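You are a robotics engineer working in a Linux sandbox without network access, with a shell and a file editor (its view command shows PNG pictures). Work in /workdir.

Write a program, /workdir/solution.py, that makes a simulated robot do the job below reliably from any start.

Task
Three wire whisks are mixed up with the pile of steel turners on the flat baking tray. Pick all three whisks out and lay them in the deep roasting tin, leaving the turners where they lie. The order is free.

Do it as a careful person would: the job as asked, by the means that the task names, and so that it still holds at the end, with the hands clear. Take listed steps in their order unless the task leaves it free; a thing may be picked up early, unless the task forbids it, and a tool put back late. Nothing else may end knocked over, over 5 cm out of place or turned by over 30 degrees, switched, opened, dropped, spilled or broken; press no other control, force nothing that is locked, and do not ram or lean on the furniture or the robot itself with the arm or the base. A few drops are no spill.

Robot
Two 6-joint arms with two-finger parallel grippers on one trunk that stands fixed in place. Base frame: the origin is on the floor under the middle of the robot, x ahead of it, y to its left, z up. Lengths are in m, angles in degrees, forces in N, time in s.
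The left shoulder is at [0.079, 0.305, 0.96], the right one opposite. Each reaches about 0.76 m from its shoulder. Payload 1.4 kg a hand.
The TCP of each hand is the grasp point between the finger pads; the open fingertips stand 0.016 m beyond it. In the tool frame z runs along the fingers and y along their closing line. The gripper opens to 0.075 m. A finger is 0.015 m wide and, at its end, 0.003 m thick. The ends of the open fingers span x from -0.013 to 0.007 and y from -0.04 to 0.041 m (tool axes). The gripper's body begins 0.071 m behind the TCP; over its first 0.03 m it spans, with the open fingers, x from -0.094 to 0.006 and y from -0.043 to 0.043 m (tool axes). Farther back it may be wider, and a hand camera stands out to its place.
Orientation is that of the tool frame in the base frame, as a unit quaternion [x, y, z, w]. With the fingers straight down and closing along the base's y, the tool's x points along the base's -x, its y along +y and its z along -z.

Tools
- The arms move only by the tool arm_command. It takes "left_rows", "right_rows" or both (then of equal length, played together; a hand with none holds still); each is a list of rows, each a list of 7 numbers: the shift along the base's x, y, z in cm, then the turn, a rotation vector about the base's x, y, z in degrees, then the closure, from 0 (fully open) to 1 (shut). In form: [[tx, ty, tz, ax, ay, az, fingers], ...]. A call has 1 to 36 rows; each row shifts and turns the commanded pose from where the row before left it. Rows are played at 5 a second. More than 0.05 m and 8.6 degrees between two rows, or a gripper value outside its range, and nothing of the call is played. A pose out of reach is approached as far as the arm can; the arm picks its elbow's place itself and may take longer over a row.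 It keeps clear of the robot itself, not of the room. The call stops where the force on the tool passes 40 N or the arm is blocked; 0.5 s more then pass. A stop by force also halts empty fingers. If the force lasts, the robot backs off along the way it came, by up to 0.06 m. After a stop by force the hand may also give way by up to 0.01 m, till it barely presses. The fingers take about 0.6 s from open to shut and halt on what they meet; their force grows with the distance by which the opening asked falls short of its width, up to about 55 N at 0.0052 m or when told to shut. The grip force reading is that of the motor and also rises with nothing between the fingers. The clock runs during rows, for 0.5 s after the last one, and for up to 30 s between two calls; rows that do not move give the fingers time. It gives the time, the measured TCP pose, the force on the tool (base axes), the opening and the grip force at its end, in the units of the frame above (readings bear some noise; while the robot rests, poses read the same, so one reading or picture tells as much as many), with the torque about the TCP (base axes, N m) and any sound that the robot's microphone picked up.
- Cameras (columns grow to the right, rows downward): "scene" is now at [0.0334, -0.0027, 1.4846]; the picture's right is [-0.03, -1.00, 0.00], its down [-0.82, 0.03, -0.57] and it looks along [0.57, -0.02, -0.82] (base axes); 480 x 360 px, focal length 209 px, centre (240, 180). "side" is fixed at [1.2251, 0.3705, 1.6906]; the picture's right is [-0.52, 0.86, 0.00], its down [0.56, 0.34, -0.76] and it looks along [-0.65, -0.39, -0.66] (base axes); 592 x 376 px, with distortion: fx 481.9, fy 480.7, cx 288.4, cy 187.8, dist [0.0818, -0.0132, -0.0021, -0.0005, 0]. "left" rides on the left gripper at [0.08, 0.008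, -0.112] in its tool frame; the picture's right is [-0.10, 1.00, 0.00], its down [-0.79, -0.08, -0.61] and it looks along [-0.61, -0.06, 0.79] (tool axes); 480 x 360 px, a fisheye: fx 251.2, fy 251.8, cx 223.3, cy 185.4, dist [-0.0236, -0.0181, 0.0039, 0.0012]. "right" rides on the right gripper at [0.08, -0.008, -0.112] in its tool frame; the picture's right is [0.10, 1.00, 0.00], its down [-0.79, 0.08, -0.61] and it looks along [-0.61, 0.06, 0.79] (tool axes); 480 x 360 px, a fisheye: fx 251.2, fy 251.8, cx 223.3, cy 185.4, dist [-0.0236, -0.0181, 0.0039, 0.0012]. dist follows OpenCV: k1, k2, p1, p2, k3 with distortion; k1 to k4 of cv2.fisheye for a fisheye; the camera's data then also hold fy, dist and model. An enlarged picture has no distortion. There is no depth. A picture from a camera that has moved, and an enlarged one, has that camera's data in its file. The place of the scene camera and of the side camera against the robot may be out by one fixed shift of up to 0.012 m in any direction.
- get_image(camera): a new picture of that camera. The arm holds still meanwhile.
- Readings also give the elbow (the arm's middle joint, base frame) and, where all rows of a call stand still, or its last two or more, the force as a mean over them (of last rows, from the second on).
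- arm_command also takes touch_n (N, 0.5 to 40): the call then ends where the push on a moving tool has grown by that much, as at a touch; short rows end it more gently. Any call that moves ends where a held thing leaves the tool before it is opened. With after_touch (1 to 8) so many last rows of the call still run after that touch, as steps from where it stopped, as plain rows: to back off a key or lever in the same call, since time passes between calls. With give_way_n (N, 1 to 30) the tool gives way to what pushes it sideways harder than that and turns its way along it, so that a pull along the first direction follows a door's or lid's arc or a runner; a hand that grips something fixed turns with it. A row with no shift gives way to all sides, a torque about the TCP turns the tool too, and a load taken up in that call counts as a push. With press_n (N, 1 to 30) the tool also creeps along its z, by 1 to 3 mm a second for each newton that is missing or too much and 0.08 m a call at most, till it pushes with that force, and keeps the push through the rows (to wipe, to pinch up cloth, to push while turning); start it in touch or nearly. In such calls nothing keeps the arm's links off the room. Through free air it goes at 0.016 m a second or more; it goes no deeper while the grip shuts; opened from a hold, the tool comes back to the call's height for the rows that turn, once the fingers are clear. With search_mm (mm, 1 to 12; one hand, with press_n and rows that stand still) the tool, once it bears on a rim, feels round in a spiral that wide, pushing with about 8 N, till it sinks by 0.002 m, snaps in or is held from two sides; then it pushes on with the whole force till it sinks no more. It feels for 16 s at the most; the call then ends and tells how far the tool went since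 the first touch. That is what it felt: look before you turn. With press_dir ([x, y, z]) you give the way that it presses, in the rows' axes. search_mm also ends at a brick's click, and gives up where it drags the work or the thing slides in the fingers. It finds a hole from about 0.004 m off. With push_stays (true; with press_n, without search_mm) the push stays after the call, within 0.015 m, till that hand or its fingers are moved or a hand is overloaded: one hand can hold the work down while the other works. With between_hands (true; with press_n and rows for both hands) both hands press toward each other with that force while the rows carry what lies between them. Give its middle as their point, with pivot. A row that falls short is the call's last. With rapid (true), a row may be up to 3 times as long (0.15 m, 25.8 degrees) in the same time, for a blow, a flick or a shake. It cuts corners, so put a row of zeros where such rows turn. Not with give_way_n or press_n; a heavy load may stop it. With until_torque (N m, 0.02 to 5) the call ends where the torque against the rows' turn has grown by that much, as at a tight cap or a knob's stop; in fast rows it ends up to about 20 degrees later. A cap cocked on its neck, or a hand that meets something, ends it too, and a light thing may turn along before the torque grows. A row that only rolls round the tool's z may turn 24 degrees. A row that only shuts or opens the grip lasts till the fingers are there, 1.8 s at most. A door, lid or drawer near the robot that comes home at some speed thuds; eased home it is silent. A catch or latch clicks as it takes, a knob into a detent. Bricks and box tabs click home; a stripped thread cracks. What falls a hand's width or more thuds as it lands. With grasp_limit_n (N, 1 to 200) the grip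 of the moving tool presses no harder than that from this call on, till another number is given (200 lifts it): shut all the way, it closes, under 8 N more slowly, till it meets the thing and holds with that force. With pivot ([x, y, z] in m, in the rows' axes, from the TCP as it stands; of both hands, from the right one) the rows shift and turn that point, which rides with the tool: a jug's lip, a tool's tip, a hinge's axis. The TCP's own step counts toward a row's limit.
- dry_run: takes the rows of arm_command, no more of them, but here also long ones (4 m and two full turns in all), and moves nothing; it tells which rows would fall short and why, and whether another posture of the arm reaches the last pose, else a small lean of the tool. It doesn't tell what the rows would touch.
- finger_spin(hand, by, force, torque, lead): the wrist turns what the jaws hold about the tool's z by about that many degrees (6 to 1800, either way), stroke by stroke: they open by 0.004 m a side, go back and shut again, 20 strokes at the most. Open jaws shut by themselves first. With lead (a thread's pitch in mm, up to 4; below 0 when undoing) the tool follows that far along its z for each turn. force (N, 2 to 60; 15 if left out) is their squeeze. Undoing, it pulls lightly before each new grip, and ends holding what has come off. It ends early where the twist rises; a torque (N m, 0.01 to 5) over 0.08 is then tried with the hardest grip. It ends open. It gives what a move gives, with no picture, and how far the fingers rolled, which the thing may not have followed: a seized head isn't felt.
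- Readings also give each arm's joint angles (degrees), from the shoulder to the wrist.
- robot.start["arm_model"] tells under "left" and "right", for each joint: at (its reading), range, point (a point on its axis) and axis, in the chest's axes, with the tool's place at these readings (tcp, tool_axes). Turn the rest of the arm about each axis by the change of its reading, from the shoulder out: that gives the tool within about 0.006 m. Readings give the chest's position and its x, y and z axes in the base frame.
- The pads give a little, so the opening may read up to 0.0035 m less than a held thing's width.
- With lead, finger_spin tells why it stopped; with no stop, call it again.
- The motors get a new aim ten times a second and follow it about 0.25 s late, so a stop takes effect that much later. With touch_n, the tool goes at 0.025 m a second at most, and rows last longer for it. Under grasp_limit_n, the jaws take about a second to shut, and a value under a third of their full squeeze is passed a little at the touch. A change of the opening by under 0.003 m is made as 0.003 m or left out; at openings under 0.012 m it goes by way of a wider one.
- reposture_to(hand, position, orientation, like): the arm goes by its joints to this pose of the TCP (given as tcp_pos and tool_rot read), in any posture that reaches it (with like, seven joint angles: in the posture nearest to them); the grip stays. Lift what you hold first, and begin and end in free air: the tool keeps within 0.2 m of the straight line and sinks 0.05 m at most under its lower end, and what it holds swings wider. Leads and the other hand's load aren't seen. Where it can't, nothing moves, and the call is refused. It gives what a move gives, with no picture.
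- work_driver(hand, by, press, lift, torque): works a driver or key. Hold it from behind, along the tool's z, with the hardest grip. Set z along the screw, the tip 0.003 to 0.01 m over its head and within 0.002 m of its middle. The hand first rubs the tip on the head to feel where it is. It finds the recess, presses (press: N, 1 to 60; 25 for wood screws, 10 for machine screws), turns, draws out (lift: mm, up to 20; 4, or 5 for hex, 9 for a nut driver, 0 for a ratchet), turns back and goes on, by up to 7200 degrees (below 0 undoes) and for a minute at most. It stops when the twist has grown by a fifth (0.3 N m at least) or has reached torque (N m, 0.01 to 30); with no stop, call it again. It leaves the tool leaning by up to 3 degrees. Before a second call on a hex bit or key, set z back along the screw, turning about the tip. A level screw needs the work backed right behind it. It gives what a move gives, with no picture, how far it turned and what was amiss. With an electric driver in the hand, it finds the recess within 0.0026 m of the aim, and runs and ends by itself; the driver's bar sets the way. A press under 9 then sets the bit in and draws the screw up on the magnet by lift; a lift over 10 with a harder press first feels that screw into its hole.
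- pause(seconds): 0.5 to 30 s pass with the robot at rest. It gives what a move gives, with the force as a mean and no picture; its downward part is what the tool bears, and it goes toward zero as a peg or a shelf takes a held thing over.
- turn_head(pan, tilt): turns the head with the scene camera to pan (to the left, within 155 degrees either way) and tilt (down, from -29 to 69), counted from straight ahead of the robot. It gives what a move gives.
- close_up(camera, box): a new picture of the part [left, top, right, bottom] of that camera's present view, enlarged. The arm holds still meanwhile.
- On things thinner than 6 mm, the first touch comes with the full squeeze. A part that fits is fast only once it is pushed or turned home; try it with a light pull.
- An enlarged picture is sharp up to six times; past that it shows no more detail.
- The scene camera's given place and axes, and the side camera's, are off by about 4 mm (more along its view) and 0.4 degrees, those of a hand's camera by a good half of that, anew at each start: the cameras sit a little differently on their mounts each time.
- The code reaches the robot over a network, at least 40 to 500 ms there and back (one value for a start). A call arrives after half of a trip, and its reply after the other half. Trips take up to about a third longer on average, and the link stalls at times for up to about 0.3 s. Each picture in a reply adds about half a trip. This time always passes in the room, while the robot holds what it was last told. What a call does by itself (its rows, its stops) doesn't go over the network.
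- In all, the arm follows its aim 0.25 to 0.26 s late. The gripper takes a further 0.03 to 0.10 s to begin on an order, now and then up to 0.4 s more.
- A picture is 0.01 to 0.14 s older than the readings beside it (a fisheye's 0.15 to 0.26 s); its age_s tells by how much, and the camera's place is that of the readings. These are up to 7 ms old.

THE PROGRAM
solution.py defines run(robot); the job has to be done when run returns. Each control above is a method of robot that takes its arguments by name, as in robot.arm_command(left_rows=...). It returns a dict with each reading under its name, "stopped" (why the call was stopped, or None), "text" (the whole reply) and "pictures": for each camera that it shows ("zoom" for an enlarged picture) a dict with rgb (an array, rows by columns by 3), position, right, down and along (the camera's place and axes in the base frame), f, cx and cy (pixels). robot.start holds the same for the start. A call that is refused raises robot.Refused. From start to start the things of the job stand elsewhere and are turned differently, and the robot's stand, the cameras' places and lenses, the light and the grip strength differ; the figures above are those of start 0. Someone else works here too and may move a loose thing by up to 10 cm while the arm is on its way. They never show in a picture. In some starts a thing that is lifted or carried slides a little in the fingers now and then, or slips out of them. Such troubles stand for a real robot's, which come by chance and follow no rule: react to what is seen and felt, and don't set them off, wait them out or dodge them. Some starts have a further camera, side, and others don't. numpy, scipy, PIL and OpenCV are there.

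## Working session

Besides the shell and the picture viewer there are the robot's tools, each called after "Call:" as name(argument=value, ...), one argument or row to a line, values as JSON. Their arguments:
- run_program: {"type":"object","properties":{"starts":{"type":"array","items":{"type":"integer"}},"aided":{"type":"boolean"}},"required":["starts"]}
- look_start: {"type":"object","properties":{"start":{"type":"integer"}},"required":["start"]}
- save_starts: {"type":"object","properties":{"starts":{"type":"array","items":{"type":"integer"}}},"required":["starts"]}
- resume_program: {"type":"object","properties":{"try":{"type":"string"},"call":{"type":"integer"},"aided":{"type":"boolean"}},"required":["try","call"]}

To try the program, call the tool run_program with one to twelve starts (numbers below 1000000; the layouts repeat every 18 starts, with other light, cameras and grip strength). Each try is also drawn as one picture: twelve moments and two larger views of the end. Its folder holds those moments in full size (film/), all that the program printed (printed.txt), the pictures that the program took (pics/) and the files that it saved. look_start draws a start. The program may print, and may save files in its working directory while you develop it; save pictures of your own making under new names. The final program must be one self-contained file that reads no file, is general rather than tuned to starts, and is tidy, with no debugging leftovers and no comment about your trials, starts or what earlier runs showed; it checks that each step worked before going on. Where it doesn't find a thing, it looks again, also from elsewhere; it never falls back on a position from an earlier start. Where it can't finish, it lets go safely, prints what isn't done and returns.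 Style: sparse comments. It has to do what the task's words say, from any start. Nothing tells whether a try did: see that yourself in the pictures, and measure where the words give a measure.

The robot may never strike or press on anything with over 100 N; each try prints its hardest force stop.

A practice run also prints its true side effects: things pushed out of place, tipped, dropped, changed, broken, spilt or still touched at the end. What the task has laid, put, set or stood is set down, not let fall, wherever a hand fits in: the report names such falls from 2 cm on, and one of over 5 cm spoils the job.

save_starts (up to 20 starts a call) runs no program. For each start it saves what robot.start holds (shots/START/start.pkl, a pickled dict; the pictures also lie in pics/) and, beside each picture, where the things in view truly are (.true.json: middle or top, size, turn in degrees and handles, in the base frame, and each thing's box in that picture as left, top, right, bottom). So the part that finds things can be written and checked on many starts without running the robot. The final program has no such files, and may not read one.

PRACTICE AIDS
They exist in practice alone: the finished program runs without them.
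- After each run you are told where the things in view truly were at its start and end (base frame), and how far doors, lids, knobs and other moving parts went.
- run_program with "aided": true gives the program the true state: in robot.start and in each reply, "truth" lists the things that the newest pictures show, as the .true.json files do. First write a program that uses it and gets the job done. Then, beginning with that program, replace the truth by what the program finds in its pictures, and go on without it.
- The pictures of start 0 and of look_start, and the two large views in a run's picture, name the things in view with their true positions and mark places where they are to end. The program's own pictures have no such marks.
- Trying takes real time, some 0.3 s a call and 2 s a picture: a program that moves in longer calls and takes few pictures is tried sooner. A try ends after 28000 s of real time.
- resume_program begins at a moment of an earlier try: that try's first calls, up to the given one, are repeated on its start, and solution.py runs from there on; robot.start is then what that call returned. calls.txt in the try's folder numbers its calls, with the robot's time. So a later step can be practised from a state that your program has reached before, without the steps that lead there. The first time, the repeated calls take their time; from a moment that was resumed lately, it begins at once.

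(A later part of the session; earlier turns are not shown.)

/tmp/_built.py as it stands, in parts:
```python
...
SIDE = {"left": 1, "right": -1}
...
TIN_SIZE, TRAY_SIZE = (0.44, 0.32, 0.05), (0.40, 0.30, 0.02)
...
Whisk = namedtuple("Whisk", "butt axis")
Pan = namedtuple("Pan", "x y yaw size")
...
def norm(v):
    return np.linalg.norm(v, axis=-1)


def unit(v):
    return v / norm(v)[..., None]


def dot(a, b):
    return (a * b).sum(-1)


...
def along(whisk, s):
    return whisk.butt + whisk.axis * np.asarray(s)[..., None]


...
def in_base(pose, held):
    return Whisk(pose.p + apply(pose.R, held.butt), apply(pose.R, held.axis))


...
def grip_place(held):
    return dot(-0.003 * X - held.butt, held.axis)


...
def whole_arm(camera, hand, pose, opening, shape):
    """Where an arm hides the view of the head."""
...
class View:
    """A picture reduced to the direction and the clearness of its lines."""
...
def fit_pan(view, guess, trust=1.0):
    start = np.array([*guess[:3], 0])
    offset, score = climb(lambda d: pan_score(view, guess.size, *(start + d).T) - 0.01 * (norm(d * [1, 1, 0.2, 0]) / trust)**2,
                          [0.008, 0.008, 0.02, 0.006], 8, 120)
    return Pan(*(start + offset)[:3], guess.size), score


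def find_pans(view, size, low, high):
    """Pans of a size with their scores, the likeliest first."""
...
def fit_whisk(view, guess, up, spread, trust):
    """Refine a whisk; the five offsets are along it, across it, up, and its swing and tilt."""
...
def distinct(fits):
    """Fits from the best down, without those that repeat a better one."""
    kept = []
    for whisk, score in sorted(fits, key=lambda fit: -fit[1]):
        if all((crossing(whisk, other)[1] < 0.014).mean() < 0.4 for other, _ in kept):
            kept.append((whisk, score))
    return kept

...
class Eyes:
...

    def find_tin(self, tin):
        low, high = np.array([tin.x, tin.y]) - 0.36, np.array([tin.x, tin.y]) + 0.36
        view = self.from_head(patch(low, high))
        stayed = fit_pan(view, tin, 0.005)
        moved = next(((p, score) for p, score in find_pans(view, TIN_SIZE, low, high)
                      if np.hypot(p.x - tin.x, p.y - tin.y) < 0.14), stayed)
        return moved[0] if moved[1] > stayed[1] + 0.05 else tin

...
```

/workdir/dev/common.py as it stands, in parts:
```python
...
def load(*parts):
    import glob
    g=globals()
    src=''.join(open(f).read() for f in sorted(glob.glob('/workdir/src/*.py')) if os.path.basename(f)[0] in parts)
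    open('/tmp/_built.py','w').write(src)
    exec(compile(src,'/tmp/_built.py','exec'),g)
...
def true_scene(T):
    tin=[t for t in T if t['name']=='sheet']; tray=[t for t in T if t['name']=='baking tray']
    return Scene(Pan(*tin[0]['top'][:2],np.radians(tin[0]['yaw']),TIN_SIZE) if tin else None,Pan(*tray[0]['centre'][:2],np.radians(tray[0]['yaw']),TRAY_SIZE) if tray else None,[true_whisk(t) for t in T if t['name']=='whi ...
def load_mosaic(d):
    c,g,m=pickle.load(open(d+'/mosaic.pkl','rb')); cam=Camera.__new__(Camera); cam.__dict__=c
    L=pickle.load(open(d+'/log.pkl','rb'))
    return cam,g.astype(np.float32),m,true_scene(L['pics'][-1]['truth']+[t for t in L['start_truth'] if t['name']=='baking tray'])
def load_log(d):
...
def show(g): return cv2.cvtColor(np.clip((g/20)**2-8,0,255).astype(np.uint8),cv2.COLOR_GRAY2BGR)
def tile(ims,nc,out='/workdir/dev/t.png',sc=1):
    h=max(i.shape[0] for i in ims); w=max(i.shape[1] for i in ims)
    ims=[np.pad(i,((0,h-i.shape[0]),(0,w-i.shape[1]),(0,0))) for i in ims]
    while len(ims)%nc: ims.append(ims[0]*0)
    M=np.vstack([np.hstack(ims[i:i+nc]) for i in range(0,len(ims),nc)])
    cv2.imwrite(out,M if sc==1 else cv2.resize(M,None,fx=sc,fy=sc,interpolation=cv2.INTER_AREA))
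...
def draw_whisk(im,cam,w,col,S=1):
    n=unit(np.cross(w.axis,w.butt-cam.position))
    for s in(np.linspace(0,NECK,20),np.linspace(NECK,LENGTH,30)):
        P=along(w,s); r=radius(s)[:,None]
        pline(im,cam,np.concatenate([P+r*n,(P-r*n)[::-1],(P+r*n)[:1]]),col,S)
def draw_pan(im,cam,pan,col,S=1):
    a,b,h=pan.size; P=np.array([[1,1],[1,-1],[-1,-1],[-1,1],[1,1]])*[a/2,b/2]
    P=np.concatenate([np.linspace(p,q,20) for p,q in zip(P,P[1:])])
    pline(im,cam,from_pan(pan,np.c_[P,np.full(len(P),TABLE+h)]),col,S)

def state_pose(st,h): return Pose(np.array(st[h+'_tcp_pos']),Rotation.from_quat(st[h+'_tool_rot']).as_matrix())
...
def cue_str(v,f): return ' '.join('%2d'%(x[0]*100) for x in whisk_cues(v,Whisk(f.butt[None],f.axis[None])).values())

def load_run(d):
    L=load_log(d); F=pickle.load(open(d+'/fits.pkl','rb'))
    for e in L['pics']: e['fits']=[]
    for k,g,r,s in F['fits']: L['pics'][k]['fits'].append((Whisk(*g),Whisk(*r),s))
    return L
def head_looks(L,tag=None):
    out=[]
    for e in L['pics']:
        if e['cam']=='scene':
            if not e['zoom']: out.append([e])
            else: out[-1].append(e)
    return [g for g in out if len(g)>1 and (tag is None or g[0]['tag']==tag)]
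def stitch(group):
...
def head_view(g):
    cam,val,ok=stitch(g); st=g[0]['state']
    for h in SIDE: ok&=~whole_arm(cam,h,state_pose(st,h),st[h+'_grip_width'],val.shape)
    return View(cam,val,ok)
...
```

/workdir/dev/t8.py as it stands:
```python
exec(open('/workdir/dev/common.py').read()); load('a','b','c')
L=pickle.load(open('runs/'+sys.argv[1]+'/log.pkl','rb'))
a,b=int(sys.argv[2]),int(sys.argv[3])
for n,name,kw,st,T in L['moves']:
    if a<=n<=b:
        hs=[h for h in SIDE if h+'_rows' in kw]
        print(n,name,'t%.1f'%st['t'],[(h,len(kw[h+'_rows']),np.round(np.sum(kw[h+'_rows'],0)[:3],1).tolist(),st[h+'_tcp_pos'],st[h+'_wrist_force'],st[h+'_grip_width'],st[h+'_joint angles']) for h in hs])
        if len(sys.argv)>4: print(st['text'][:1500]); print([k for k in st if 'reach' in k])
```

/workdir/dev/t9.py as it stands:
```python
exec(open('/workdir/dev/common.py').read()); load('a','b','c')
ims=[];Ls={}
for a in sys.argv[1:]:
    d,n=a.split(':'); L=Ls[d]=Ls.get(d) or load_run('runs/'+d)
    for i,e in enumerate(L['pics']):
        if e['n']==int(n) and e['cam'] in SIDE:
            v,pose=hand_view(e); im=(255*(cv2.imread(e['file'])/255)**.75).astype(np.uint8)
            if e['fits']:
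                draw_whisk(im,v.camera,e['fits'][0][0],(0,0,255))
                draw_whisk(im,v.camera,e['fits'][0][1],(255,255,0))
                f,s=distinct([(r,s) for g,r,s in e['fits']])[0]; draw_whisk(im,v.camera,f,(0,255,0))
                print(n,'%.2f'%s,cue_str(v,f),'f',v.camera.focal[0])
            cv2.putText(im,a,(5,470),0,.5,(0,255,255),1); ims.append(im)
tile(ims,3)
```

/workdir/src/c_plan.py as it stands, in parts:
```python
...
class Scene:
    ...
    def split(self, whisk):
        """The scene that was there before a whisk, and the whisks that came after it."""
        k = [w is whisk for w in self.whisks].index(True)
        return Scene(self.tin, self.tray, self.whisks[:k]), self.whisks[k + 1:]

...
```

```bash
cd /workdir && python3 dev/t9.py 014_start19:115 014_start19:118 014_start19:140 014_start19:143 014_start19:164 014_start19:167; python3 dev/t8.py 014_start19 112 122; grep -n "0.64[0-9] 0.10" runs/012_start19/events.txt runs/010_start19/events.txt | cut -c1-220; grep -h "lying\|centre\|reach\|grip" runs/014_start37/events.txt | sed -n 20,40p | cut -c1-200
```

```text
115 1.54 73 40  9 49 30 49 10 29  1 52 18 f 385.9
118 1.50 72 41 12 46 33 51 10 35 10 29 17 f 358.0
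140 1.48 78 35  9 47 28 43 10 29  0 36 35 f 453.1
143 1.32 72 32 10 40 29 45 11 20  0 50 31 f 356.7
164 1.57 79 45 14 51 21 44 13 40  0 70 44 f 357.1
167 1.56 70 41 12 57 26 51 12 37 10 29 29 f 327.6
113 arm_command t174.5 [('left', 34, [48.1, -40.5, -11.7], [0.5945, 0.2018, 0.9838], [0.9, -0.5, 1.3], 0.0502, [12.7, 39.4, 0.0, 55.2, 56.6, 83.0, -73.3])]
116 arm_command t177.6 [('left', 4, [0.9, -2.7, -4.4], [0.6041, 0.1729, 0.9433], [-1.7, 1.9, 0.9], 0.0502, [16.3, 44.4, 0.0, 55.9, 51.6, 86.2, -70.4])]
119 arm_command t179.8 [('left', 5, [2.0, -0.7, -4.3], [0.6241, 0.1668, 0.8963], [-10.1, 2.8, -1.2], 0.0502, [16.6, 52.4, 0.0, 52.0, 48.2, 87.3, -68.4])]
120 arm_command t180.7 [('left', 1, [0.0, -0.1, 0.4], [0.6251, 0.1655, 0.8966], [-12.4, 5.1, -1.6], 0.0502, [16.8, 52.6, 0.0, 51.7, 47.9, 88.0, -67.6])]
121 arm_command t182.5 [('left', 3, [0.0, 0.0, 0.0], [0.6283, 0.1659, 0.9008], [0.1, 0.9, 0.6], 0.0, [16.8, 52.5, 0.0, 51.2, 47.6, 88.4, -67.7])]
122 arm_command t184.3 [('left', 3, [0.0, 0.0, 0.0], [0.6282, 0.1662, 0.9007], [0.5, -0.1, 1.4], 0.0416, [16.8, 52.5, 0.0, 51.2, 47.6, 88.3, -67.7])]
runs/012_start19/events.txt:1:t6 c14 survey tin [ 0.552 -0.326  2.351] tray [ 0.576  0.109 -0.002] (0.642 0.102 0.895 y-87 t5) (0.449 0.104 0.895 y-86 t5) (0.554 0.085 0.895 y-91 t5) [2.38, 2.22, 2.07, 1.38, 1.02] TRUE (
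runs/012_start19/events.txt:12:t65 c51 survey tin [ 0.553 -0.326  2.35 ] tray [ 0.576  0.109 -0.001] (0.642 0.104 0.895 y-87 t5) (0.554 0.083 0.895 y-91 t5) (0.461 -0.368 0.887 y138 t5) [2.57, 2.37, 2.05, 1.38, 1.06] TRU
runs/012_start19/events.txt:31:t151 c99 survey tin [ 0.553 -0.326  2.35 ] tray [ 0.576  0.109 -0.001] (0.642 0.102 0.895 y-87 t5) (0.461 -0.368 0.887 y138 t5) (0.551 -0.348 0.887 y-56 t5) [2.58, 2.33, 2.07, 1.39, 1.04] T
runs/012_start19/events.txt:32:t151 c99 choose ('left', 1.2, '(0.642 0.102 0.895 y-87 t5)', 's0.092', 'ax', [-0.98, 0.0, 0.17], 'roll25')
runs/012_start19/events.txt:33:t170 c102 lying left (0.629 0.126 0.898 y-85 t3) d31 [1.53, 1.32, 1.18, 1.12] TRUE (0.641 0.101 0.895 y-87)
runs/012_start19/events.txt:34:t173 c105 lying left (0.629 0.128 0.898 y-85 t3) d2 [1.51, 1.33, 1.27, 1.12] TRUE (0.641 0.101 0.895 y-87)
runs/010_start19/events.txt:1:t6 c14 survey tin [ 0.553 -0.326  2.351] tray [ 0.577  0.109 -0.001] (0.641 0.103 0.895 y-87 t5) (0.448 0.105 0.895 y-86 t5) (0.554 0.085 0.895 y-91 t5) [2.36, 2.25, 2.08, 1.37, 1.08] TRUE (
runs/010_start19/events.txt:12:t66 c49 survey tin [ 0.553 -0.329  2.35 ] tray [ 0.575  0.109 -0.002] (0.642 0.103 0.895 y-87 t5) (0.553 0.084 0.895 y-91 t5) (0.461 -0.366 0.887 y138 t5) [2.61, 2.43, 2.11, 1.38, 1.07] TRU
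runs/010_start19/events.txt:31:t146 c91 survey tin [ 0.551 -0.327  2.349] tray [ 0.576  0.109 -0.001] (0.642 0.102 0.895 y-87 t5) (0.461 -0.366 0.887 y138 t5) (0.574 -0.302 0.887 y-35 t5) [2.61, 2.5, 2.1, 1.38, 1.05] TRU
runs/010_start19/events.txt:32:t146 c91 choose ('left', 1.2, '(0.642 0.102 0.895 y-87 t5)', 's0.092', 'ax', [-0.98, 0.0, 0.17], 'roll25')
runs/010_start19/events.txt:36:t176 c107 survey tin [ 0.553 -0.329  2.351] tray [ 0.576  0.109 -0.002] (0.642 0.103 0.895 y-87 t5) (0.461 -0.366 0.887 y138 t5) (0.574 -0.302 0.887 y-35 t5) [2.61, 2.5, 2.11, 1.25, 1.06] T
runs/010_start19/events.txt:37:t176 c107 choose ('left', 3.7, '(0.642 0.103 0.895 y-87 t5)', 's0.060', 'ax', [-1.0, 0.0, 0.0], 'roll25')
runs/010_start19/events.txt:41:t205 c123 survey tin [ 0.553 -0.329  2.349] tray [ 0.576  0.109 -0.002] (0.642 0.102 0.895 y-87 t5) (0.461 -0.366 0.887 y138 t5) (0.574 -0.302 0.887 y-35 t5) [2.61, 2.5, 2.11, 1.25, 1.09] T
runs/010_start19/events.txt:42:t205 c123 choose ('left', 4.7, '(0.642 0.102 0.895 y-87 t5)', 's0.092', 'ax', [-0.98, 0.0, 0.17], 'roll25')
runs/010_start19/events.txt:46:t235 c139 survey tin [ 0.553 -0.329  2.349] tray [0.576 0.111 0.002] (0.642 0.102 0.895 y-87 t5) (0.461 -0.366 0.887 y138 t5) (0.574 -0.302 0.887 y-35 t5) [2.61, 2.5, 2.11, 1.25, 1.04] TRUE
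runs/010_start19/events.txt:47:t235 c139 choose ('left', 5.8, '(0.642 0.102 0.895 y-87 t5)', 's0.034', 'ax', [-0.98, 0.0, 0.17], 'roll20')
runs/010_start19/events.txt:51:t268 c155 survey tin [ 0.551 -0.327  2.349] tray [ 0.576  0.109 -0.001] (0.641 0.103 0.895 y-87 t5) (0.461 -0.366 0.887 y138 t5) (0.574 -0.302 0.887 y-35 t5) [2.62, 2.51, 2.1, 1.25, 1.06] T
runs/010_start19/events.txt:52:t268 c155 choose ('left', 7.8, '(0.641 0.103 0.895 y-87 t5)', 's0.092', 'ax', [-0.98, 0.0, 0.17], 'roll25')
runs/010_start19/events.txt:56:t297 c171 survey tin [ 0.553 -0.329  2.349] tray [ 0.575  0.109 -0.001] (0.642 0.102 0.895 y-87 t5) (0.461 -0.366 0.887 y138 t5) (0.574 -0.303 0.887 y-35 t5) [2.6, 2.5, 2.1, 1.25, 1.04] TRU
runs/010_start19/events.txt:57:t297 c171 choose ('left', 8.8, '(0.642 0.102 0.895 y-87 t5)', 's0.034', 'ax', [-0.98, 0.0, 0.17], 'roll20')
runs/010_start19/events.txt:61:t326 c187 survey tin [ 0.553 -0.329  2.35 ] tray [ 0.576  0.109 -0.001] (0.642 0.102 0.895 y-87 t5) (0.461 -0.366 0.887 y138 t5) (0.574 -0.302 0.887 y-35 t5) [2.61, 2.5, 2.12, 1.25, 1.06] T
runs/010_start19/events.txt:62:t326 c187 choose ('left', 10.0, '(0.642 0.102 0.895 y-87 t5)', 's0.060', 'ax', [-1.0, 0.0, 0.0], 'roll25')
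runs/010_start19/events.txt:66:t354 c203 survey tin [ 0.553 -0.329  2.351] tray [ 0.576  0.109 -0.001] (0.642 0.102 0.895 y-87 t5) (0.461 -0.366 0.887 y138 t5) (0.575 -0.303 0.887 y-35 t5) [2.61, 2.5, 2.11, 1.38, 1.05] T
t171 c112 grip left 0 0.0 F [-6.7, 2.1, -1.4]
t172 c113 grip left 0.042 0.0424 F [-6.1, 2.2, 0.0]
t200 c129 lying left (0.626 0.110 0.899 y-85 t3) d14 [1.61, 1.33, 1.31, 1.14] TRUE (0.641 0.101 0.895 y-87 t7)
t203 c132 centre (0.631 0.111 0.899 y-83 t3) d4 [1.52]
t205 c133 reach left [-1. -2.  0.] lag [-3. -1.  3.] F [-12.0, 4.2, -1.9]
t206 c134 grip left 0 0.0 F [-6.4, 2.1, -1.7]
t208 c135 grip left 0.042 0.0419 F [-4.9, 1.9, -0.6]
t234 c151 lying left (0.626 0.111 0.899 y-85 t3) d15 [1.53, 1.26, 1.11, 0.87] TRUE (0.641 0.101 0.895 y-87 t7)
t238 c154 centre (0.629 0.111 0.899 y-83 t3) d2 [1.47]
t240 c155 reach left [-1. -0. -0.] lag [-2.  2.  3.] F [-13.2, 3.7, -1.3]
t241 c156 grip left 0 0.0 F [0.1, 0.2, 1.3]
t242 c157 grip left 0.042 0.0422 F [-6.3, 2.1, -0.4]
t269 c173 lying left (0.627 0.113 0.899 y-85 t3) d15 [1.58, 1.35, 1.32, 1.1] TRUE (0.641 0.101 0.895 y-87 t7)
t272 c176 centre (0.630 0.113 0.899 y-84 t3) d2 [1.36]
t274 c177 reach left [ 1. -0.  0.] lag [0. 0. 5.] F [7.6, -0.4, 1.6]
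t275 c178 grip left 0 0.0 F [-5.3, 0.7, -0.4]
t277 c179 grip left 0.042 0.0418 F [-3.0, -0.3, 0.7]
t302 c195 lying left (0.625 0.112 0.899 y-85 t3) d15 [1.53, 1.33, 1.23, 1.15] TRUE (0.641 0.101 0.895 y-87 t7)
t305 c198 centre (0.629 0.112 0.899 y-83 t3) d3 [1.51]
t307 c199 reach left [-1. -1.  1.] lag [-2.  1.  3.] F [-10.3, 2.5, -2.5]
t308 c200 grip left 0 0.0 F [-4.5, 2.2, 0.0]
```

View /workdir/dev/t.png

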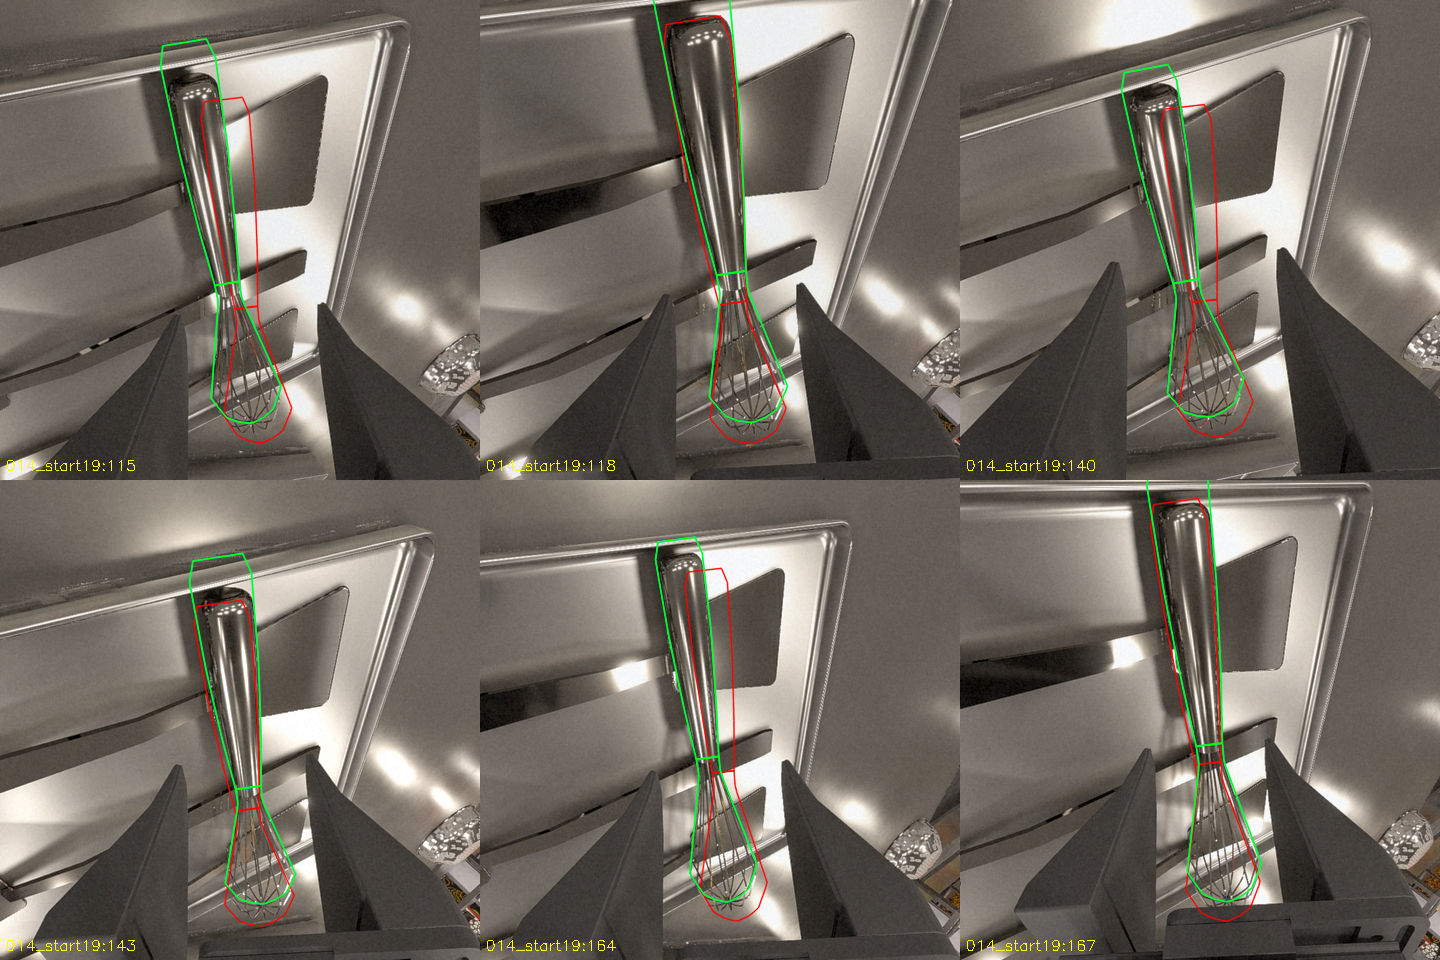

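```bash
cd /workdir && cat runs/014_start61/events.txt | cut -c1-250 | sed -n 36,85p; echo; cat runs/014_start41/events.txt | cut -c1-330 | sed -n 91,112p
```

```text
t187 c100 grip left 0 0.0199 F [1.5, -0.1, 2.0]
t190 c103 swing left 0 [1.5] believed (0.501 0.470 0.992 y-88 t5) fit (0.502 0.468 1.003 y-88 t1) TRUE (0.497 0.464 1.000 y-91 t2)
t202 c105 routed left w 0.0197 believed (0.524 0.024 0.988 y16 t-0)
t202 c107 swing left 0 [1.6, 1.26, 1.25, 1.24] believed (0.524 0.024 0.988 y16 t-0) fit (0.543 0.024 0.996 y13 t2) TRUE (0.526 0.027 0.990 y9 t74)
t212 c110 offered (0.542 0.038 0.993 y17 t2) exp (0.524 0.024 0.988 y16 t-0) s0.070 [1.39] TRUE (0.526 0.026 0.989 y9 t74)
t212 c110 hand_over RAISED the first hand leaves no room on the handle [1.36, 1.39, 1.39]
t212 c110 FAILED transfer None
t232 c115 routed left w 0.0197 believed (0.503 0.489 1.016 y-89 t5)
t235 c117 reach left [0. 1. 5.] lag [-1. -2. -2.] F [4.7, 1.4, 1.1]
t238 c118 grip left 0.042 0.0424 F [0.1, 0.0, -0.3]
t238 c118 set down left cost2.2 (0.504 0.493 0.896 y-90 t5)
t248 c121 recovered
t248 c133 survey tin [0.688 0.117 0.222] tray [0.524 0.493 0.008] (0.403 0.489 0.895 y-85 t5) (0.648 0.203 0.887 y11 t5) (0.517 0.498 0.895 y-91 t5) [2.43, 2.18, 2.08, 1.38, 1.17] TRUE (0.630 0.204 0.888 y7 t60) (0.502 0.489 0.900 y-92 t3) (0.393 0.4
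t248 c133 choose ('left', 2.2, '(0.403 0.489 0.895 y-85 t5)', 's0.092', 'ax', [-0.94, -0.0, -0.34], 'roll-5')
t270 c136 lying left (0.398 0.488 0.895 y-85 t5) d7 [1.79, 1.73, 1.3, 0.94] TRUE (0.393 0.486 0.896 y-86 t3)
t274 c139 centre (0.399 0.488 0.895 y-83 t5) d2 [1.67]
t278 c141 reach left [-2.  0. -2.] lag [ 0. -0.  3.] F [1.6, 0.1, 1.6]
t279 c142 grip left 0 0.0195 F [-2.0, -0.2, 0.6]
t281 c145 swing left 0 [1.65] believed (0.398 0.488 0.986 y-83 t5) fit (0.398 0.483 0.969 y-86 t-8) TRUE (0.393 0.484 0.966 y-86 t15)
t292 c146 routed left w 0.0172 believed (0.521 0.025 0.983 y16 t-1)
t292 c148 swing left 13 [1.75, 1.27, 1.26, 1.23] believed (0.521 0.025 0.983 y16 t-1) fit (0.535 -0.002 0.975 y3 t-5) TRUE (0.526 0.001 0.977 y0 t39)
t299 c149 routed left w 0.0172 believed (0.523 0.022 0.977 y15 t-2)
t299 c151 swing left 2 [1.82, 1.26, 1.26, 1.19] believed (0.523 0.022 0.977 y15 t-2) fit (0.546 0.009 0.970 y14 t-3) TRUE (0.528 0.011 0.977 y12 t39)
t309 c154 offered (0.543 0.023 0.976 y18 t0) exp (0.523 0.022 0.977 y15 t-2) s0.072 [1.85] TRUE (0.528 0.011 0.977 y12 t39)
t309 c154 hand_over RAISED the first hand leaves no room on the handle [1.83, 1.84, 1.85]
t309 c154 FAILED transfer None
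t326 c158 routed left w 0.0172 believed (0.394 0.487 1.008 y90 t3)
t330 c160 reach left [-0.  0.  2.] lag [-2. -3.  4.] F [3.0, 2.2, 3.4]
t331 c161 grip left 0.042 0.0422 F [-1.3, -1.2, 2.1]
t331 c161 set down left cost1.0 (0.395 0.491 0.896 y90 t5)
t338 c164 recovered
t338 c176 survey tin [0.687 0.117 0.222] tray [0.524 0.493 0.009] (0.649 0.204 0.887 y11 t5) (0.517 0.497 0.895 y-91 t5) (0.396 0.506 0.895 y90 t5) [2.43, 2.18, 2.04, 1.37, 1.17] TRUE (0.630 0.204 0.888 y7 t60) (0.501 0.489 0.900 y-92 t3) (0.387 0.50
t338 c176 choose ('left', 0.0, '(0.396 0.506 0.895 y90 t5)', 's0.093', 'ax', [-1.0, 0.0, 0.0], 'roll-5')
t356 c179 lying left (0.386 0.498 0.899 y92 t3) d13 [2.02, 1.84, 1.59, 1.39] TRUE (0.387 0.501 0.895 y90 t2)
t360 c182 centre (0.386 0.498 0.899 y92 t3) d2 [1.83]
t362 c183 reach left [ 0. -0. -3.] lag [ 0. -1.  3.] F [-4.6, -3.1, -0.2]
t364 c184 grip left 0 0.0197 F [-1.9, -0.7, 0.7]
t366 c188 swing left 0 [1.63] believed (0.383 0.496 0.990 y92 t2) fit (0.387 0.503 0.991 y91 t5) TRUE (0.382 0.500 0.988 y89 t2)
t377 c189 routed left w 0.0197 believed (0.523 0.024 0.986 y16 t-1)
t377 c191 swing left 0 [1.6, 1.26, 1.26, 1.17] believed (0.523 0.024 0.986 y16 t-1) fit (0.538 0.017 0.981 y16 t-1) TRUE (0.524 0.022 0.987 y13 t66)
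t386 c194 offered (0.538 0.032 0.988 y20 t1) exp (0.523 0.024 0.986 y16 t-1) s0.076 [1.83] TRUE (0.524 0.021 0.987 y13 t66)
t386 c194 hand_over RAISED the first hand leaves no room on the handle [1.82, 1.83, 1.83]
t386 c194 FAILED transfer None
t403 c198 routed left w 0.0197 believed (0.393 0.486 1.006 y90 t4)
t407 c200 reach left [-2. -1. -1.] lag [-3. -3.  2.] F [3.3, 0.7, 2.5]
t408 c201 grip left 0.042 0.0418 F [0.3, -0.6, 1.7]
t408 c201 set down left cost1.0 (0.394 0.490 0.896 y91 t5)
t415 c204 recovered
t415 c216 survey tin [0.688 0.117 0.221] tray [0.525 0.493 0.007] (0.517 0.498 0.895 y-91 t5) (0.396 0.507 0.895 y90 t5) (0.648 0.203 0.887 y11 t5) [2.43, 2.17, 2.08, 1.37, 1.25] TRUE (0.630 0.204 0.888 y7 t60) (0.501 0.489 0.900 y-92 t3) (0.386 0.50
t415 c216 choose ('left', 0.0, '(0.396 0.507 0.895 y90 t5)', 's0.093', 'ax', [-1.0, 0.0, 0.0], 'roll-5')

t408 c242 survey tin [ 0.559 -0.125  2.893] tray [0.525 0.31  0.012] (0.554 -0.037 0.915 y88 t16) (0.556 -0.039 0.913 y87 t16) (0.545 -0.198 0.887 y-8 t5) [2.35, 2.24, 2.2, 1.96, 1.49] TRUE (0.595 -0.119 0.902 y-16 t120) (0.543 -0.039 0.910 y83 t118) (0.538 -0.193 0.882 y-11 t120)
t408 c242 choose ('right', 2.1, '(0.556 -0.039 0.913 y87 t16)', 's0.093', 'ax', [-1.0, 0.0, 0.0], 'roll-15')
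t426 c245 lying right (0.545 -0.053 0.936 y86 t31) d23 [2.24, 1.62, 1.34, 1.0] TRUE (0.543 -0.039 0.910 y83 t118)
t431 c248 centre_on RAISED the whisk has moved [1.09]
t431 c248 FAILED transfer None
t442 c251 recovered
t442 c261 survey tin [ 0.56  -0.125  2.893] tray [0.526 0.311 0.004] (0.555 -0.036 0.915 y89 t16) (0.556 -0.038 0.915 y88 t16) (0.548 -0.198 0.887 y-8 t5) [2.36, 2.21, 2.16, 2.02, 1.49] TRUE (0.597 -0.124 0.902 y-24 t120) (0.544 -0.037 0.910 y83 t118) (0.538 -0.193 0.882 y-11 t120)
t442 c261 choose ('right', 4.5, '(0.556 -0.038 0.915 y88 t16)', 's0.035', 'ax', [-1.0, 0.0, 0.0], 'roll-15')
t460 c264 lying right (0.551 -0.046 0.927 y85 t24) d13 [1.95, 1.67, 1.66, 0.91] TRUE (0.544 -0.037 0.910 y83 t118)
t464 c267 centre_on RAISED the whisk has moved [1.27]
t464 c267 FAILED transfer None
t476 c270 recovered
t476 c280 survey tin [ 0.56  -0.125  2.893] tray [0.525 0.311 0.007] (0.554 -0.036 0.915 y89 t16) (0.556 -0.036 0.915 y88 t16) (0.548 -0.198 0.887 y-8 t5) [2.36, 2.23, 2.17, 2.02, 1.48] TRUE (0.597 -0.124 0.902 y-24 t120) (0.544 -0.037 0.910 y83 t118) (0.538 -0.193 0.882 y-11 t120)
t476 c280 choose ('right', 4.8, '(0.556 -0.036 0.915 y88 t16)', 's0.093', 'ax', [-1.0, 0.0, 0.0], 'roll-15')
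t494 c283 lying right (0.547 -0.050 0.936 y86 t30) d21 [2.26, 1.62, 1.0] TRUE (0.544 -0.037 0.910 y83 t118)
t498 c286 centre_on RAISED the whisk has moved [1.09]
t498 c286 FAILED transfer None
t509 c289 recovered
t509 c299 survey tin [ 0.559 -0.124  2.894] tray [0.525 0.31  0.008] (0.556 -0.033 0.915 y90 t16) (0.558 -0.034 0.915 y89 t16) (0.544 -0.197 0.887 y-8 t5) [2.37, 2.23, 2.17, 2.06, 1.48] TRUE (0.601 -0.122 0.902 y-26 t120) (0.547 -0.034 0.910 y84 t118) (0.538 -0.193 0.882 y-12 t120)
t509 c299 choose ('right', 7.3, '(0.558 -0.034 0.915 y89 t16)', 's0.060', 'ax', [-1.0, 0.0, 0.0], 'roll-15')
t527 c302 lying right (0.552 -0.045 0.932 y86 t25) d18 [1.96, 1.64, 1.22, 0.93] TRUE (0.547 -0.034 0.910 y84 t118)
t531 c305 centre_on RAISED the whisk has moved [1.27]
```

```bash
cd /workdir && cat > dev/t17.py <<'E'
exec(open('/workdir/dev/common.py').read()); load('a','b','c')
import glob
rows=[]
for d in sorted(glob.glob('runs/'+sys.argv[1]+'_*')):
    L=load_run(d)
    for g in head_looks(L,'find_swing'):
        F=g[-1]['fits']
        if not F: continue
        held=Whisk(*g[0]['guess']); st=g[0]['state']
        h=min(SIDE,key=lambda h:norm(along(in_base(state_pose(st,h),held),grip_place(held))-along(F[6][0],grip_place(held))))
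        pose=state_pose(st,h); b=in_base(pose,held)
        W=[t for e in g for t in e['truth'] if t['name']=='whisk' and t['centre'][2]>0.91]
        ang=lambda a:np.degrees(np.arctan2(np.cross(held.axis,a@pose.R)[1],dot(held.axis,a@pose.R)))
        tr=np.nan
        if W:
            t=min(W,key=lambda t:norm(np.array(t['centre'])-along(b,.146)))
            tr=ang(unit(np.array(t['centre'])-along(b,grip_place(held))))
        S=[(ang(r.axis),s) for _,r,s in F]; a,s=max(S,key=lambda x:x[1]); s0=max([x[1] for x in S if abs(x[0])<12]+[0])
        rows.append((s,a,s0,tr,d[5:],g[0]['n'],h,grip_place(held)))
for r in sorted(rows):
    if abs(r[1])>=12 or abs(r[3])>20: print('best %.2f swing %4.0f | near-zero %.2f | true~%4.0f %s c%d %s s%.3f'%r)
print(len(rows),np.percentile([r[0] for r in rows if abs(r[1])<12],[0,10,25,50,75,90]))
E
python3 dev/t17.py 014
```

```text
best 1.34 swing  -61 | near-zero 1.32 | true~   9 014_start55 c67 right s0.096
best 1.34 swing  -22 | near-zero 1.33 | true~  -2 014_start19 c25 right s0.095
best 1.34 swing  -36 | near-zero 1.34 | true~   1 014_start55 c26 right s0.095
best 1.34 swing  -36 | near-zero 1.34 | true~   1 014_start37 c24 right s0.095
best 1.35 swing   37 | near-zero 1.32 | true~  10 014_start19 c84 right s0.039
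best 1.35 swing  -29 | near-zero 1.35 | true~  -9 014_start39 c66 right s0.095
best 1.35 swing   26 | near-zero 1.34 | true~   3 014_start33 c152 right s0.036
best 1.36 swing  -65 | near-zero 1.33 | true~   2 014_start45 c43 right s0.039
best 1.37 swing  -65 | near-zero 1.35 | true~  15 014_start59 c205 right s0.039
best 1.37 swing   55 | near-zero 1.34 | true~   7 014_start45 c149 right s0.039
best 1.37 swing  -33 | near-zero 1.36 | true~  -2 014_start58 c92 right s0.039
best 1.37 swing   47 | near-zero 1.34 | true~   0 014_start58 c145 right s0.039
best 1.37 swing   52 | near-zero 1.31 | true~   1 014_start41 c216 right s0.039
best 1.38 swing   16 | near-zero 1.37 | true~  -5 014_start59 c142 right s0.037
best 1.38 swing  -35 | near-zero 1.36 | true~ -10 014_start57 c24 right s0.095
best 1.39 swing   52 | near-zero 1.36 | true~  -2 014_start41 c40 right s0.039
best 1.40 swing   57 | near-zero 1.38 | true~   0 014_start59 c42 right s0.034
best 1.47 swing   59 | near-zero 1.33 | true~   4 014_start45 c96 right s0.039
best 1.49 swing   54 | near-zero 1.37 | true~   1 014_start37 c79 right s0.039
best 1.54 swing   20 | near-zero 1.53 | true~ -11 014_start41 c78 left s0.093
best 1.55 swing   57 | near-zero 1.32 | true~  13 014_start59 c97 right s0.038
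best 1.57 swing   57 | near-zero 1.32 | true~  13 014_start59 c118 right s0.038
best 1.58 swing   67 | near-zero 1.45 | true~   7 014_start39 c27 left s0.092
best 1.60 swing   59 | near-zero 1.32 | true~  -0 014_start41 c93 right s0.039
best 1.61 swing   17 | near-zero 1.57 | true~  -5 014_start59 c190 left s0.093
best 1.62 swing   59 | near-zero 1.33 | true~   3 014_start41 c114 right s0.039
best 1.62 swing   60 | near-zero 1.33 | true~   9 014_start41 c135 right s0.039
best 1.65 swing   18 | near-zero 1.60 | true~  -6 014_start41 c25 left s0.093
best 1.65 swing   13 | near-zero 1.39 | true~  21 014_start61 c144 left s0.092
best 1.67 swing   19 | near-zero 1.64 | true~  -7 014_start59 c27 left s0.093
best 1.69 swing   19 | near-zero 1.64 | true~  -9 014_start59 c82 left s0.093
best 1.71 swing   18 | near-zero 1.63 | true~  -4 014_start59 c184 left s0.093
best 1.75 swing   13 | near-zero 0.00 | true~  25 014_start61 c147 left s0.092
best 1.79 swing  -15 | near-zero 0.00 | true~ -21 014_start59 c187 left s0.093
best 2.05 swing   14 | near-zero 1.87 | true~   7 014_start41 c146 right s0.039
best 2.16 swing   19 | near-zero 2.11 | true~  11 014_start59 c129 right s0.038
113 [1.34624385 1.51804375 1.59693478 1.68693823 1.81416668 2.04337914]
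```

```bash
cd /workdir && cat > dev/t18.py <<'E'
exec(open('/workdir/dev/common.py').read()); load('a','b','c')
ims=[]; Ls={}
for a in sys.argv[1:]:
    d,n=a.split(':'); L=Ls[d]=Ls.get(d) or load_run('runs/'+d)
    g=[g for g in head_looks(L) if g[0]['n']<=int(n)][-1]
    v=head_view(g); im=show(v.values); m=v.usable==0; im[m,2]=255-(255-im[m,2])//3*2
    F=g[-1]['fits']
    if g[0]['tag']=='find_swing' and F:
        draw_whisk(im,v.camera,F[6][0],(0,0,255))
    if F:
        for f,s in distinct([(r,s) for _,r,s in F])[:1 if g[0]['tag']=='find_swing' else 4]: draw_whisk(im,v.camera,f,(0,255,0)); print(a,'%.2f'%s,cue_str(v,f))
    if g[0]['tag']=='find_tin':
        T=true_scene(L['start_truth']).tin; c=np.array(T[:2]); P=find_pans(v,TIN_SIZE,c-.36,c+.36); print([(np.round(p[:3],2).tolist(),round(s,2)) for p,s in P],fit_pan(v,T,.01)[1]); draw_pan(im,v.camera,P[0][0],(0,255,0))
    cv2.putText(im,a,(5,20),0,.6,(0,255,255),1); ims.append(im)
tile(ims,min(3,len(ims)),sc=min(1,1900/3/max(i.shape[1] for i in ims)) if len(ims)>2 else 1)
E
python3 dev/t18.py 014_start41:102 014_start41:95 014_start41:79 014_start61:103 014_start61:107 014_start61:145
```

```text
[([0.45, -0.06, 1.57], np.float64(0.67)), ([0.45, -0.01, 1.58], np.float64(0.65)), ([0.51, -0.01, -0.01], np.float64(0.65)), ([0.51, 0.05, -0.01], np.float64(0.57)), ([0.71, -0.24, 1.57], np.float64(0.56)), ([0.48, 0.06, 0.0], np.float64(0.51))] 0.6060685559133164
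014_start41:95 1.60 59 40 11 54 47 61 11 20 10 29 21
014_start41:79 1.54 58 41 17 66 51 58 20  0  6  7 20
014_start61:103 1.50 59 40 15 55 21 54 15 72 10 29 20
014_start61:107 1.60 63 39 12 64 30 52 12 43  3 36 20
014_start61:145 1.65 59 40 15 70 28 53 15 63 10 29 20
```

View /workdir/dev/t.png

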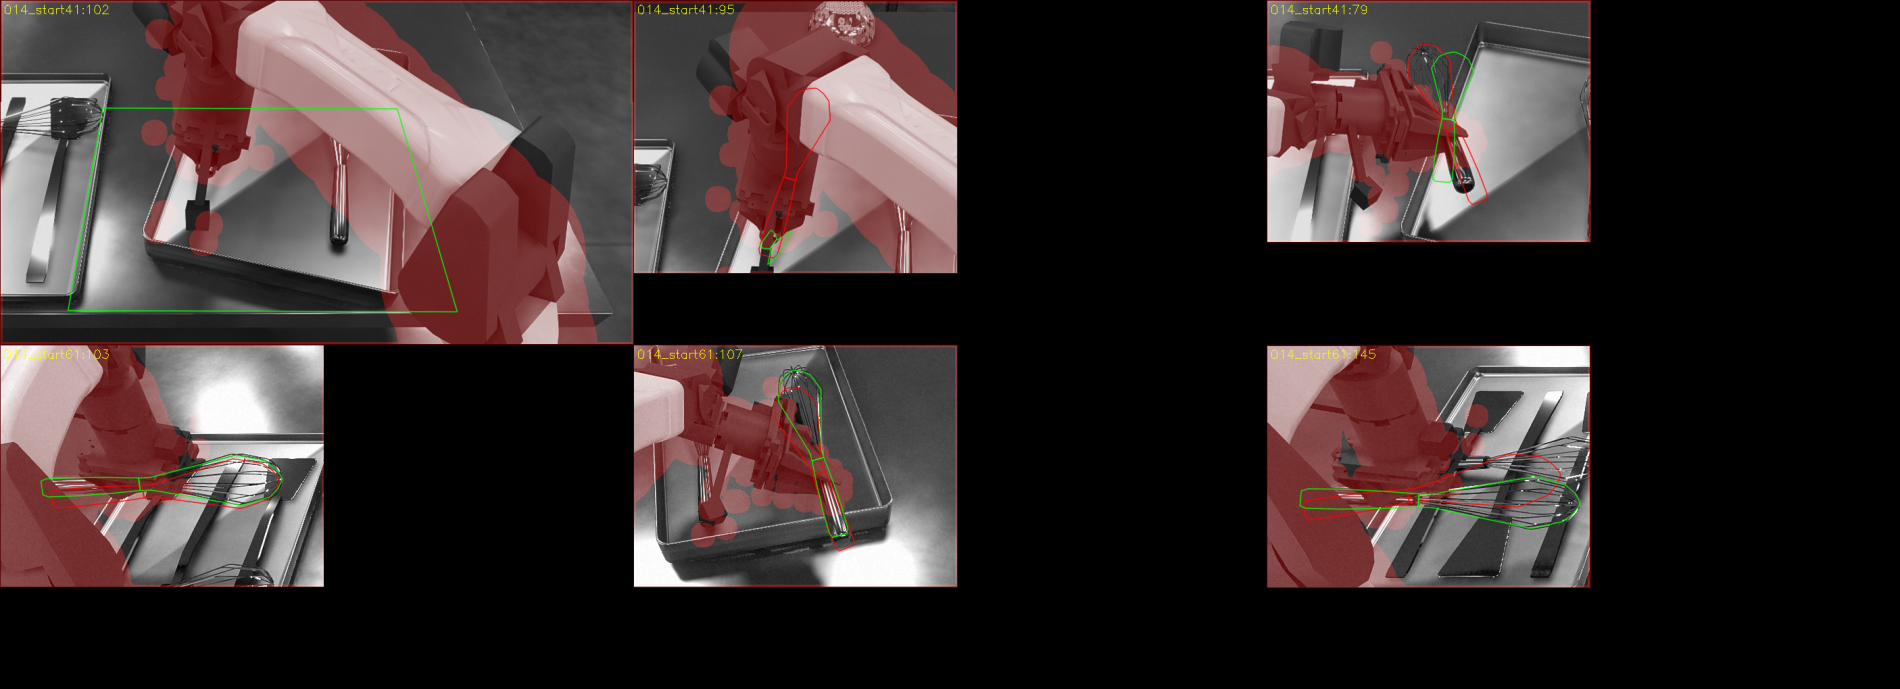

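```bash
cd /workdir && cat > dev/t19.py <<'E'
exec(open('/workdir/dev/common.py').read()); load('a','b','c')
import glob
rows=[]
for d in sorted(glob.glob('runs/014_*'))[int(sys.argv[1])::2]:
    L=load_run(d)
    for g in head_looks(L,'find_swing'):
        F=g[-1]['fits']
        if not F: continue
        held=Whisk(*g[0]['guess']); st=g[0]['state']
        h=min(SIDE,key=lambda h:norm(along(in_base(state_pose(st,h),held),grip_place(held))-along(F[6][0],grip_place(held))))
        pose=state_pose(st,h); b=in_base(pose,held); v=View(*stitch(g))
        W=[t for e in g for t in e['truth'] if t['name']=='whisk' and t['centre'][2]>0.91]
        ang=lambda a:np.degrees(np.arctan2(np.cross(held.axis,a@pose.R)[1],dot(held.axis,a@pose.R)))
        tr=np.nan
        if W:
            t=min(W,key=lambda t:norm(np.array(t['centre'])-along(b,.146)))
            tr=ang(unit(np.array(t['centre'])-along(b,grip_place(held))))
        R=[fit_whisk(v,q,pose.R[:,1],[0.01,0.007,0.005,0.08,0.03],[0.02,0.01,0.006,0.3,0.04]) for q,_,_ in F]
        S=[(ang(r.axis),s) for r,s in R]; a,s=max(S,key=lambda x:x[1]); s0=max([x[1] for x in S if abs(x[0])<12]+[0])
        kind='tin' if L['pics'][min(L['pics'].index(g[-1])+1,len(L['pics'])-1)]['tag']=='find_tin' else 'ho' if abs(pose.R[2,2])<.6 else 'lift'
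        print('best %.2f swing %4.0f | near-zero %.2f | true~%4.0f %s c%d %s s%.3f %s'%(s,a,s0,tr,d[5:],g[0]['n'],h,grip_place(held),kind),flush=True)
E
sed -i "s/L\['pics'\].index(g\[-1\])/[e is g[-1] for e in L['pics']].index(True)/" dev/t19.py
(python3 dev/t19.py 0 > /tmp/a0 & python3 dev/t19.py 1 > /tmp/a1; wait); cat /tmp/a0 /tmp/a1 | sort > /tmp/a; awk '($4>=10||$4<=-10) && $2>1.3' /tmp/a; for k in lift ho tin; do echo $k; grep " $k$" /tmp/a | awk '{printf "%s(%s) ",$2,$4}'; echo; done
```

```text
best 1.40 swing   13 | near-zero 0.00 | true~  21 014_start61 c144 left s0.092 lift
best 1.68 swing   11 | near-zero 1.68 | true~   5 014_start39 c108 left s0.093 ho
best 1.74 swing   14 | near-zero 0.00 | true~  25 014_start61 c147 left s0.092 ho
best 1.84 swing   15 | near-zero 1.68 | true~   7 014_start41 c146 right s0.039 lift
best 1.85 swing   12 | near-zero 1.85 | true~   4 014_start41 c125 right s0.039 tin
best 1.85 swing  -15 | near-zero 0.00 | true~ -21 014_start59 c187 left s0.093 ho
best 1.93 swing   14 | near-zero 1.91 | true~  11 014_start59 c129 right s0.038 lift
best 2.08 swing   11 | near-zero 2.08 | true~  11 014_start59 c108 right s0.038 tin
lift
0.36(85) 0.44(63) 0.69(75) 0.95(77) 1.12(76) 1.13(1) 1.15(74) 1.34(5) 1.40(13) 1.43(0) 1.43(-3) 1.44(-1) 1.44(-1) 1.44(-2) 1.46(-4) 1.48(-1) 1.52(-2) 1.53(1) 1.53(6) 1.54(-1) 1.54(-1) 1.55(-1) 1.57(-1) 1.60(-1) 1.61(-0) 1.65(-2) 1.65(-3) 1.65(-4) 1.67(-1) 1.68(-0) 1.72(-1) 1.73(-1) 1.74(-2) 1.76(0) 1.82(-2) 1.84(15) 1.87(-0) 1.93(14) 2.00(-3) 2.03(-1) 2.08(-2) 
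ho
1.22(-5) 1.29(1) 1.38(-4) 1.41(3) 1.45(1) 1.46(1) 1.48(0) 1.49(1) 1.49(2) 1.50(0) 1.55(1) 1.57(5) 1.59(1) 1.61(-1) 1.64(0) 1.68(11) 1.69(2) 1.69(3) 1.70(1) 1.71(-0) 1.72(0) 1.72(3) 1.72(-1) 1.73(-2) 1.74(14) 1.76(-6) 1.79(2) 1.80(2) 1.81(1) 1.81(1) 1.84(1) 1.85(-15) 
tin
0.83(105) 0.87(8) 0.89(96) 0.95(18) 0.97(96) 1.00(90) 1.05(-80) 1.06(93) 1.07(93) 1.08(19) 1.08(55) 1.09(93) 1.12(54) 1.13(102) 1.17(52) 1.17(66) 1.18(92) 1.19(91) 1.21(95) 1.23(55) 1.24(92) 1.24(92) 1.29(-0) 1.38(6) 1.43(1) 1.54(9) 1.59(-1) 1.81(3) 1.83(5) 1.84(9) 1.85(5) 1.85(12) 1.93(1) 1.94(8) 1.94(-3) 1.95(6) 2.03(5) 2.08(11) 2.13(6) 2.25(5) 
```

```bash
cd /workdir && cat > dev/t20.py <<'E'
exec(open('/workdir/dev/common.py').read()); load('a','b','c')
import glob,re
rng=np.random.default_rng(0)
for d in sorted(glob.glob('runs/01[24]_*'))[int(sys.argv[1])::2]:
    L=load_run(d); T=true_scene(L['start_truth']).tin
    for g in head_looks(L):
        if g[0]['tag']=='survey': sv=stitch(g); tin=None; continue
        if g[0]['tag']!='find_tin': continue
        if tin is None: tin=fit_pan(View(*sv),T)[0]
        v=head_view(g); cam,val,ok=sv; st=g[0]['state']; ok=ok.copy()
        for h in SIDE: ok&=~whole_arm(cam,h,state_pose(st,h),st[h+'_grip_width'],val.shape)
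        was=fit_pan(View(cam,val,ok),tin,.005)[1]; now=fit_pan(v,tin,.005)[1]; M=[]
        for k in range(6):
            a=rng.uniform(0,7); r=rng.uniform(.03,.1); M.append(was-fit_pan(v,Pan(tin.x+r*np.cos(a),tin.y+r*np.sin(a),tin.yaw,tin.size),.005)[1])
        print('%.3f'%(was-now),d[5:],g[0]['n'],'was %.2f'%was,'moved:',*['%.2f'%m for m in sorted(M)],flush=True)
E
(python3 dev/t20.py 0 > /tmp/b0 & python3 dev/t20.py 1 > /tmp/b1; wait); cat /tmp/b0 /tmp/b1 | sort -n > /tmp/b; wc -l /tmp/b; tail -12 /tmp/b; head -3 /tmp/b; sed 's/.*moved://' /tmp/b | tr ' ' '\n' | grep . | sort -n | awk '{a[NR]=$1}END{print a[int(NR*.02)],a[int(NR*.05)],a[int(NR*.1)],a[int(NR*.25)],a[int(NR*.5)]}'
```

```text
79 /tmp/b
0.024 014_start61 69 was 0.83 moved: 0.25 0.37 0.37 0.38 0.42 0.43
0.025 014_start58 95 was 0.74 moved: 0.26 0.29 0.32 0.33 0.33 0.36
0.026 012_start25 145 was 0.83 moved: 0.27 0.29 0.30 0.41 0.42 0.43
0.027 012_start31 119 was 0.84 moved: 0.13 0.17 0.24 0.24 0.30 0.30
0.030 014_start57 122 was 0.77 moved: 0.23 0.23 0.26 0.27 0.32 0.33
0.031 014_start39 29 was 0.75 moved: 0.13 0.13 0.18 0.21 0.31 0.35
0.038 012_start33 158 was 0.68 moved: 0.10 0.13 0.23 0.26 0.27 0.30
0.038 014_start39 127 was 0.77 moved: 0.20 0.22 0.28 0.37 0.38 0.41
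0.048 012_start33 110 was 0.81 moved: 0.24 0.25 0.29 0.30 0.37 0.41
0.051 012_start21 121 was 0.75 moved: 0.21 0.22 0.27 0.34 0.46 0.46
0.056 014_start57 67 was 0.75 moved: 0.19 0.20 0.37 0.39 0.40 0.41
0.059 014_start59 134 was 0.81 moved: 0.14 0.31 0.31 0.34 0.38 0.52
-0.027 014_start55 31 was 0.83 moved: 0.14 0.31 0.36 0.41 0.43 0.55
-0.022 012_start19 28 was 0.83 moved: 0.14 0.28 0.39 0.39 0.46 0.52
-0.021 012_start33 37 was 0.72 moved: 0.16 0.20 0.24 0.27 0.29 0.31
0.07 0.10 0.13 0.19 0.27
```

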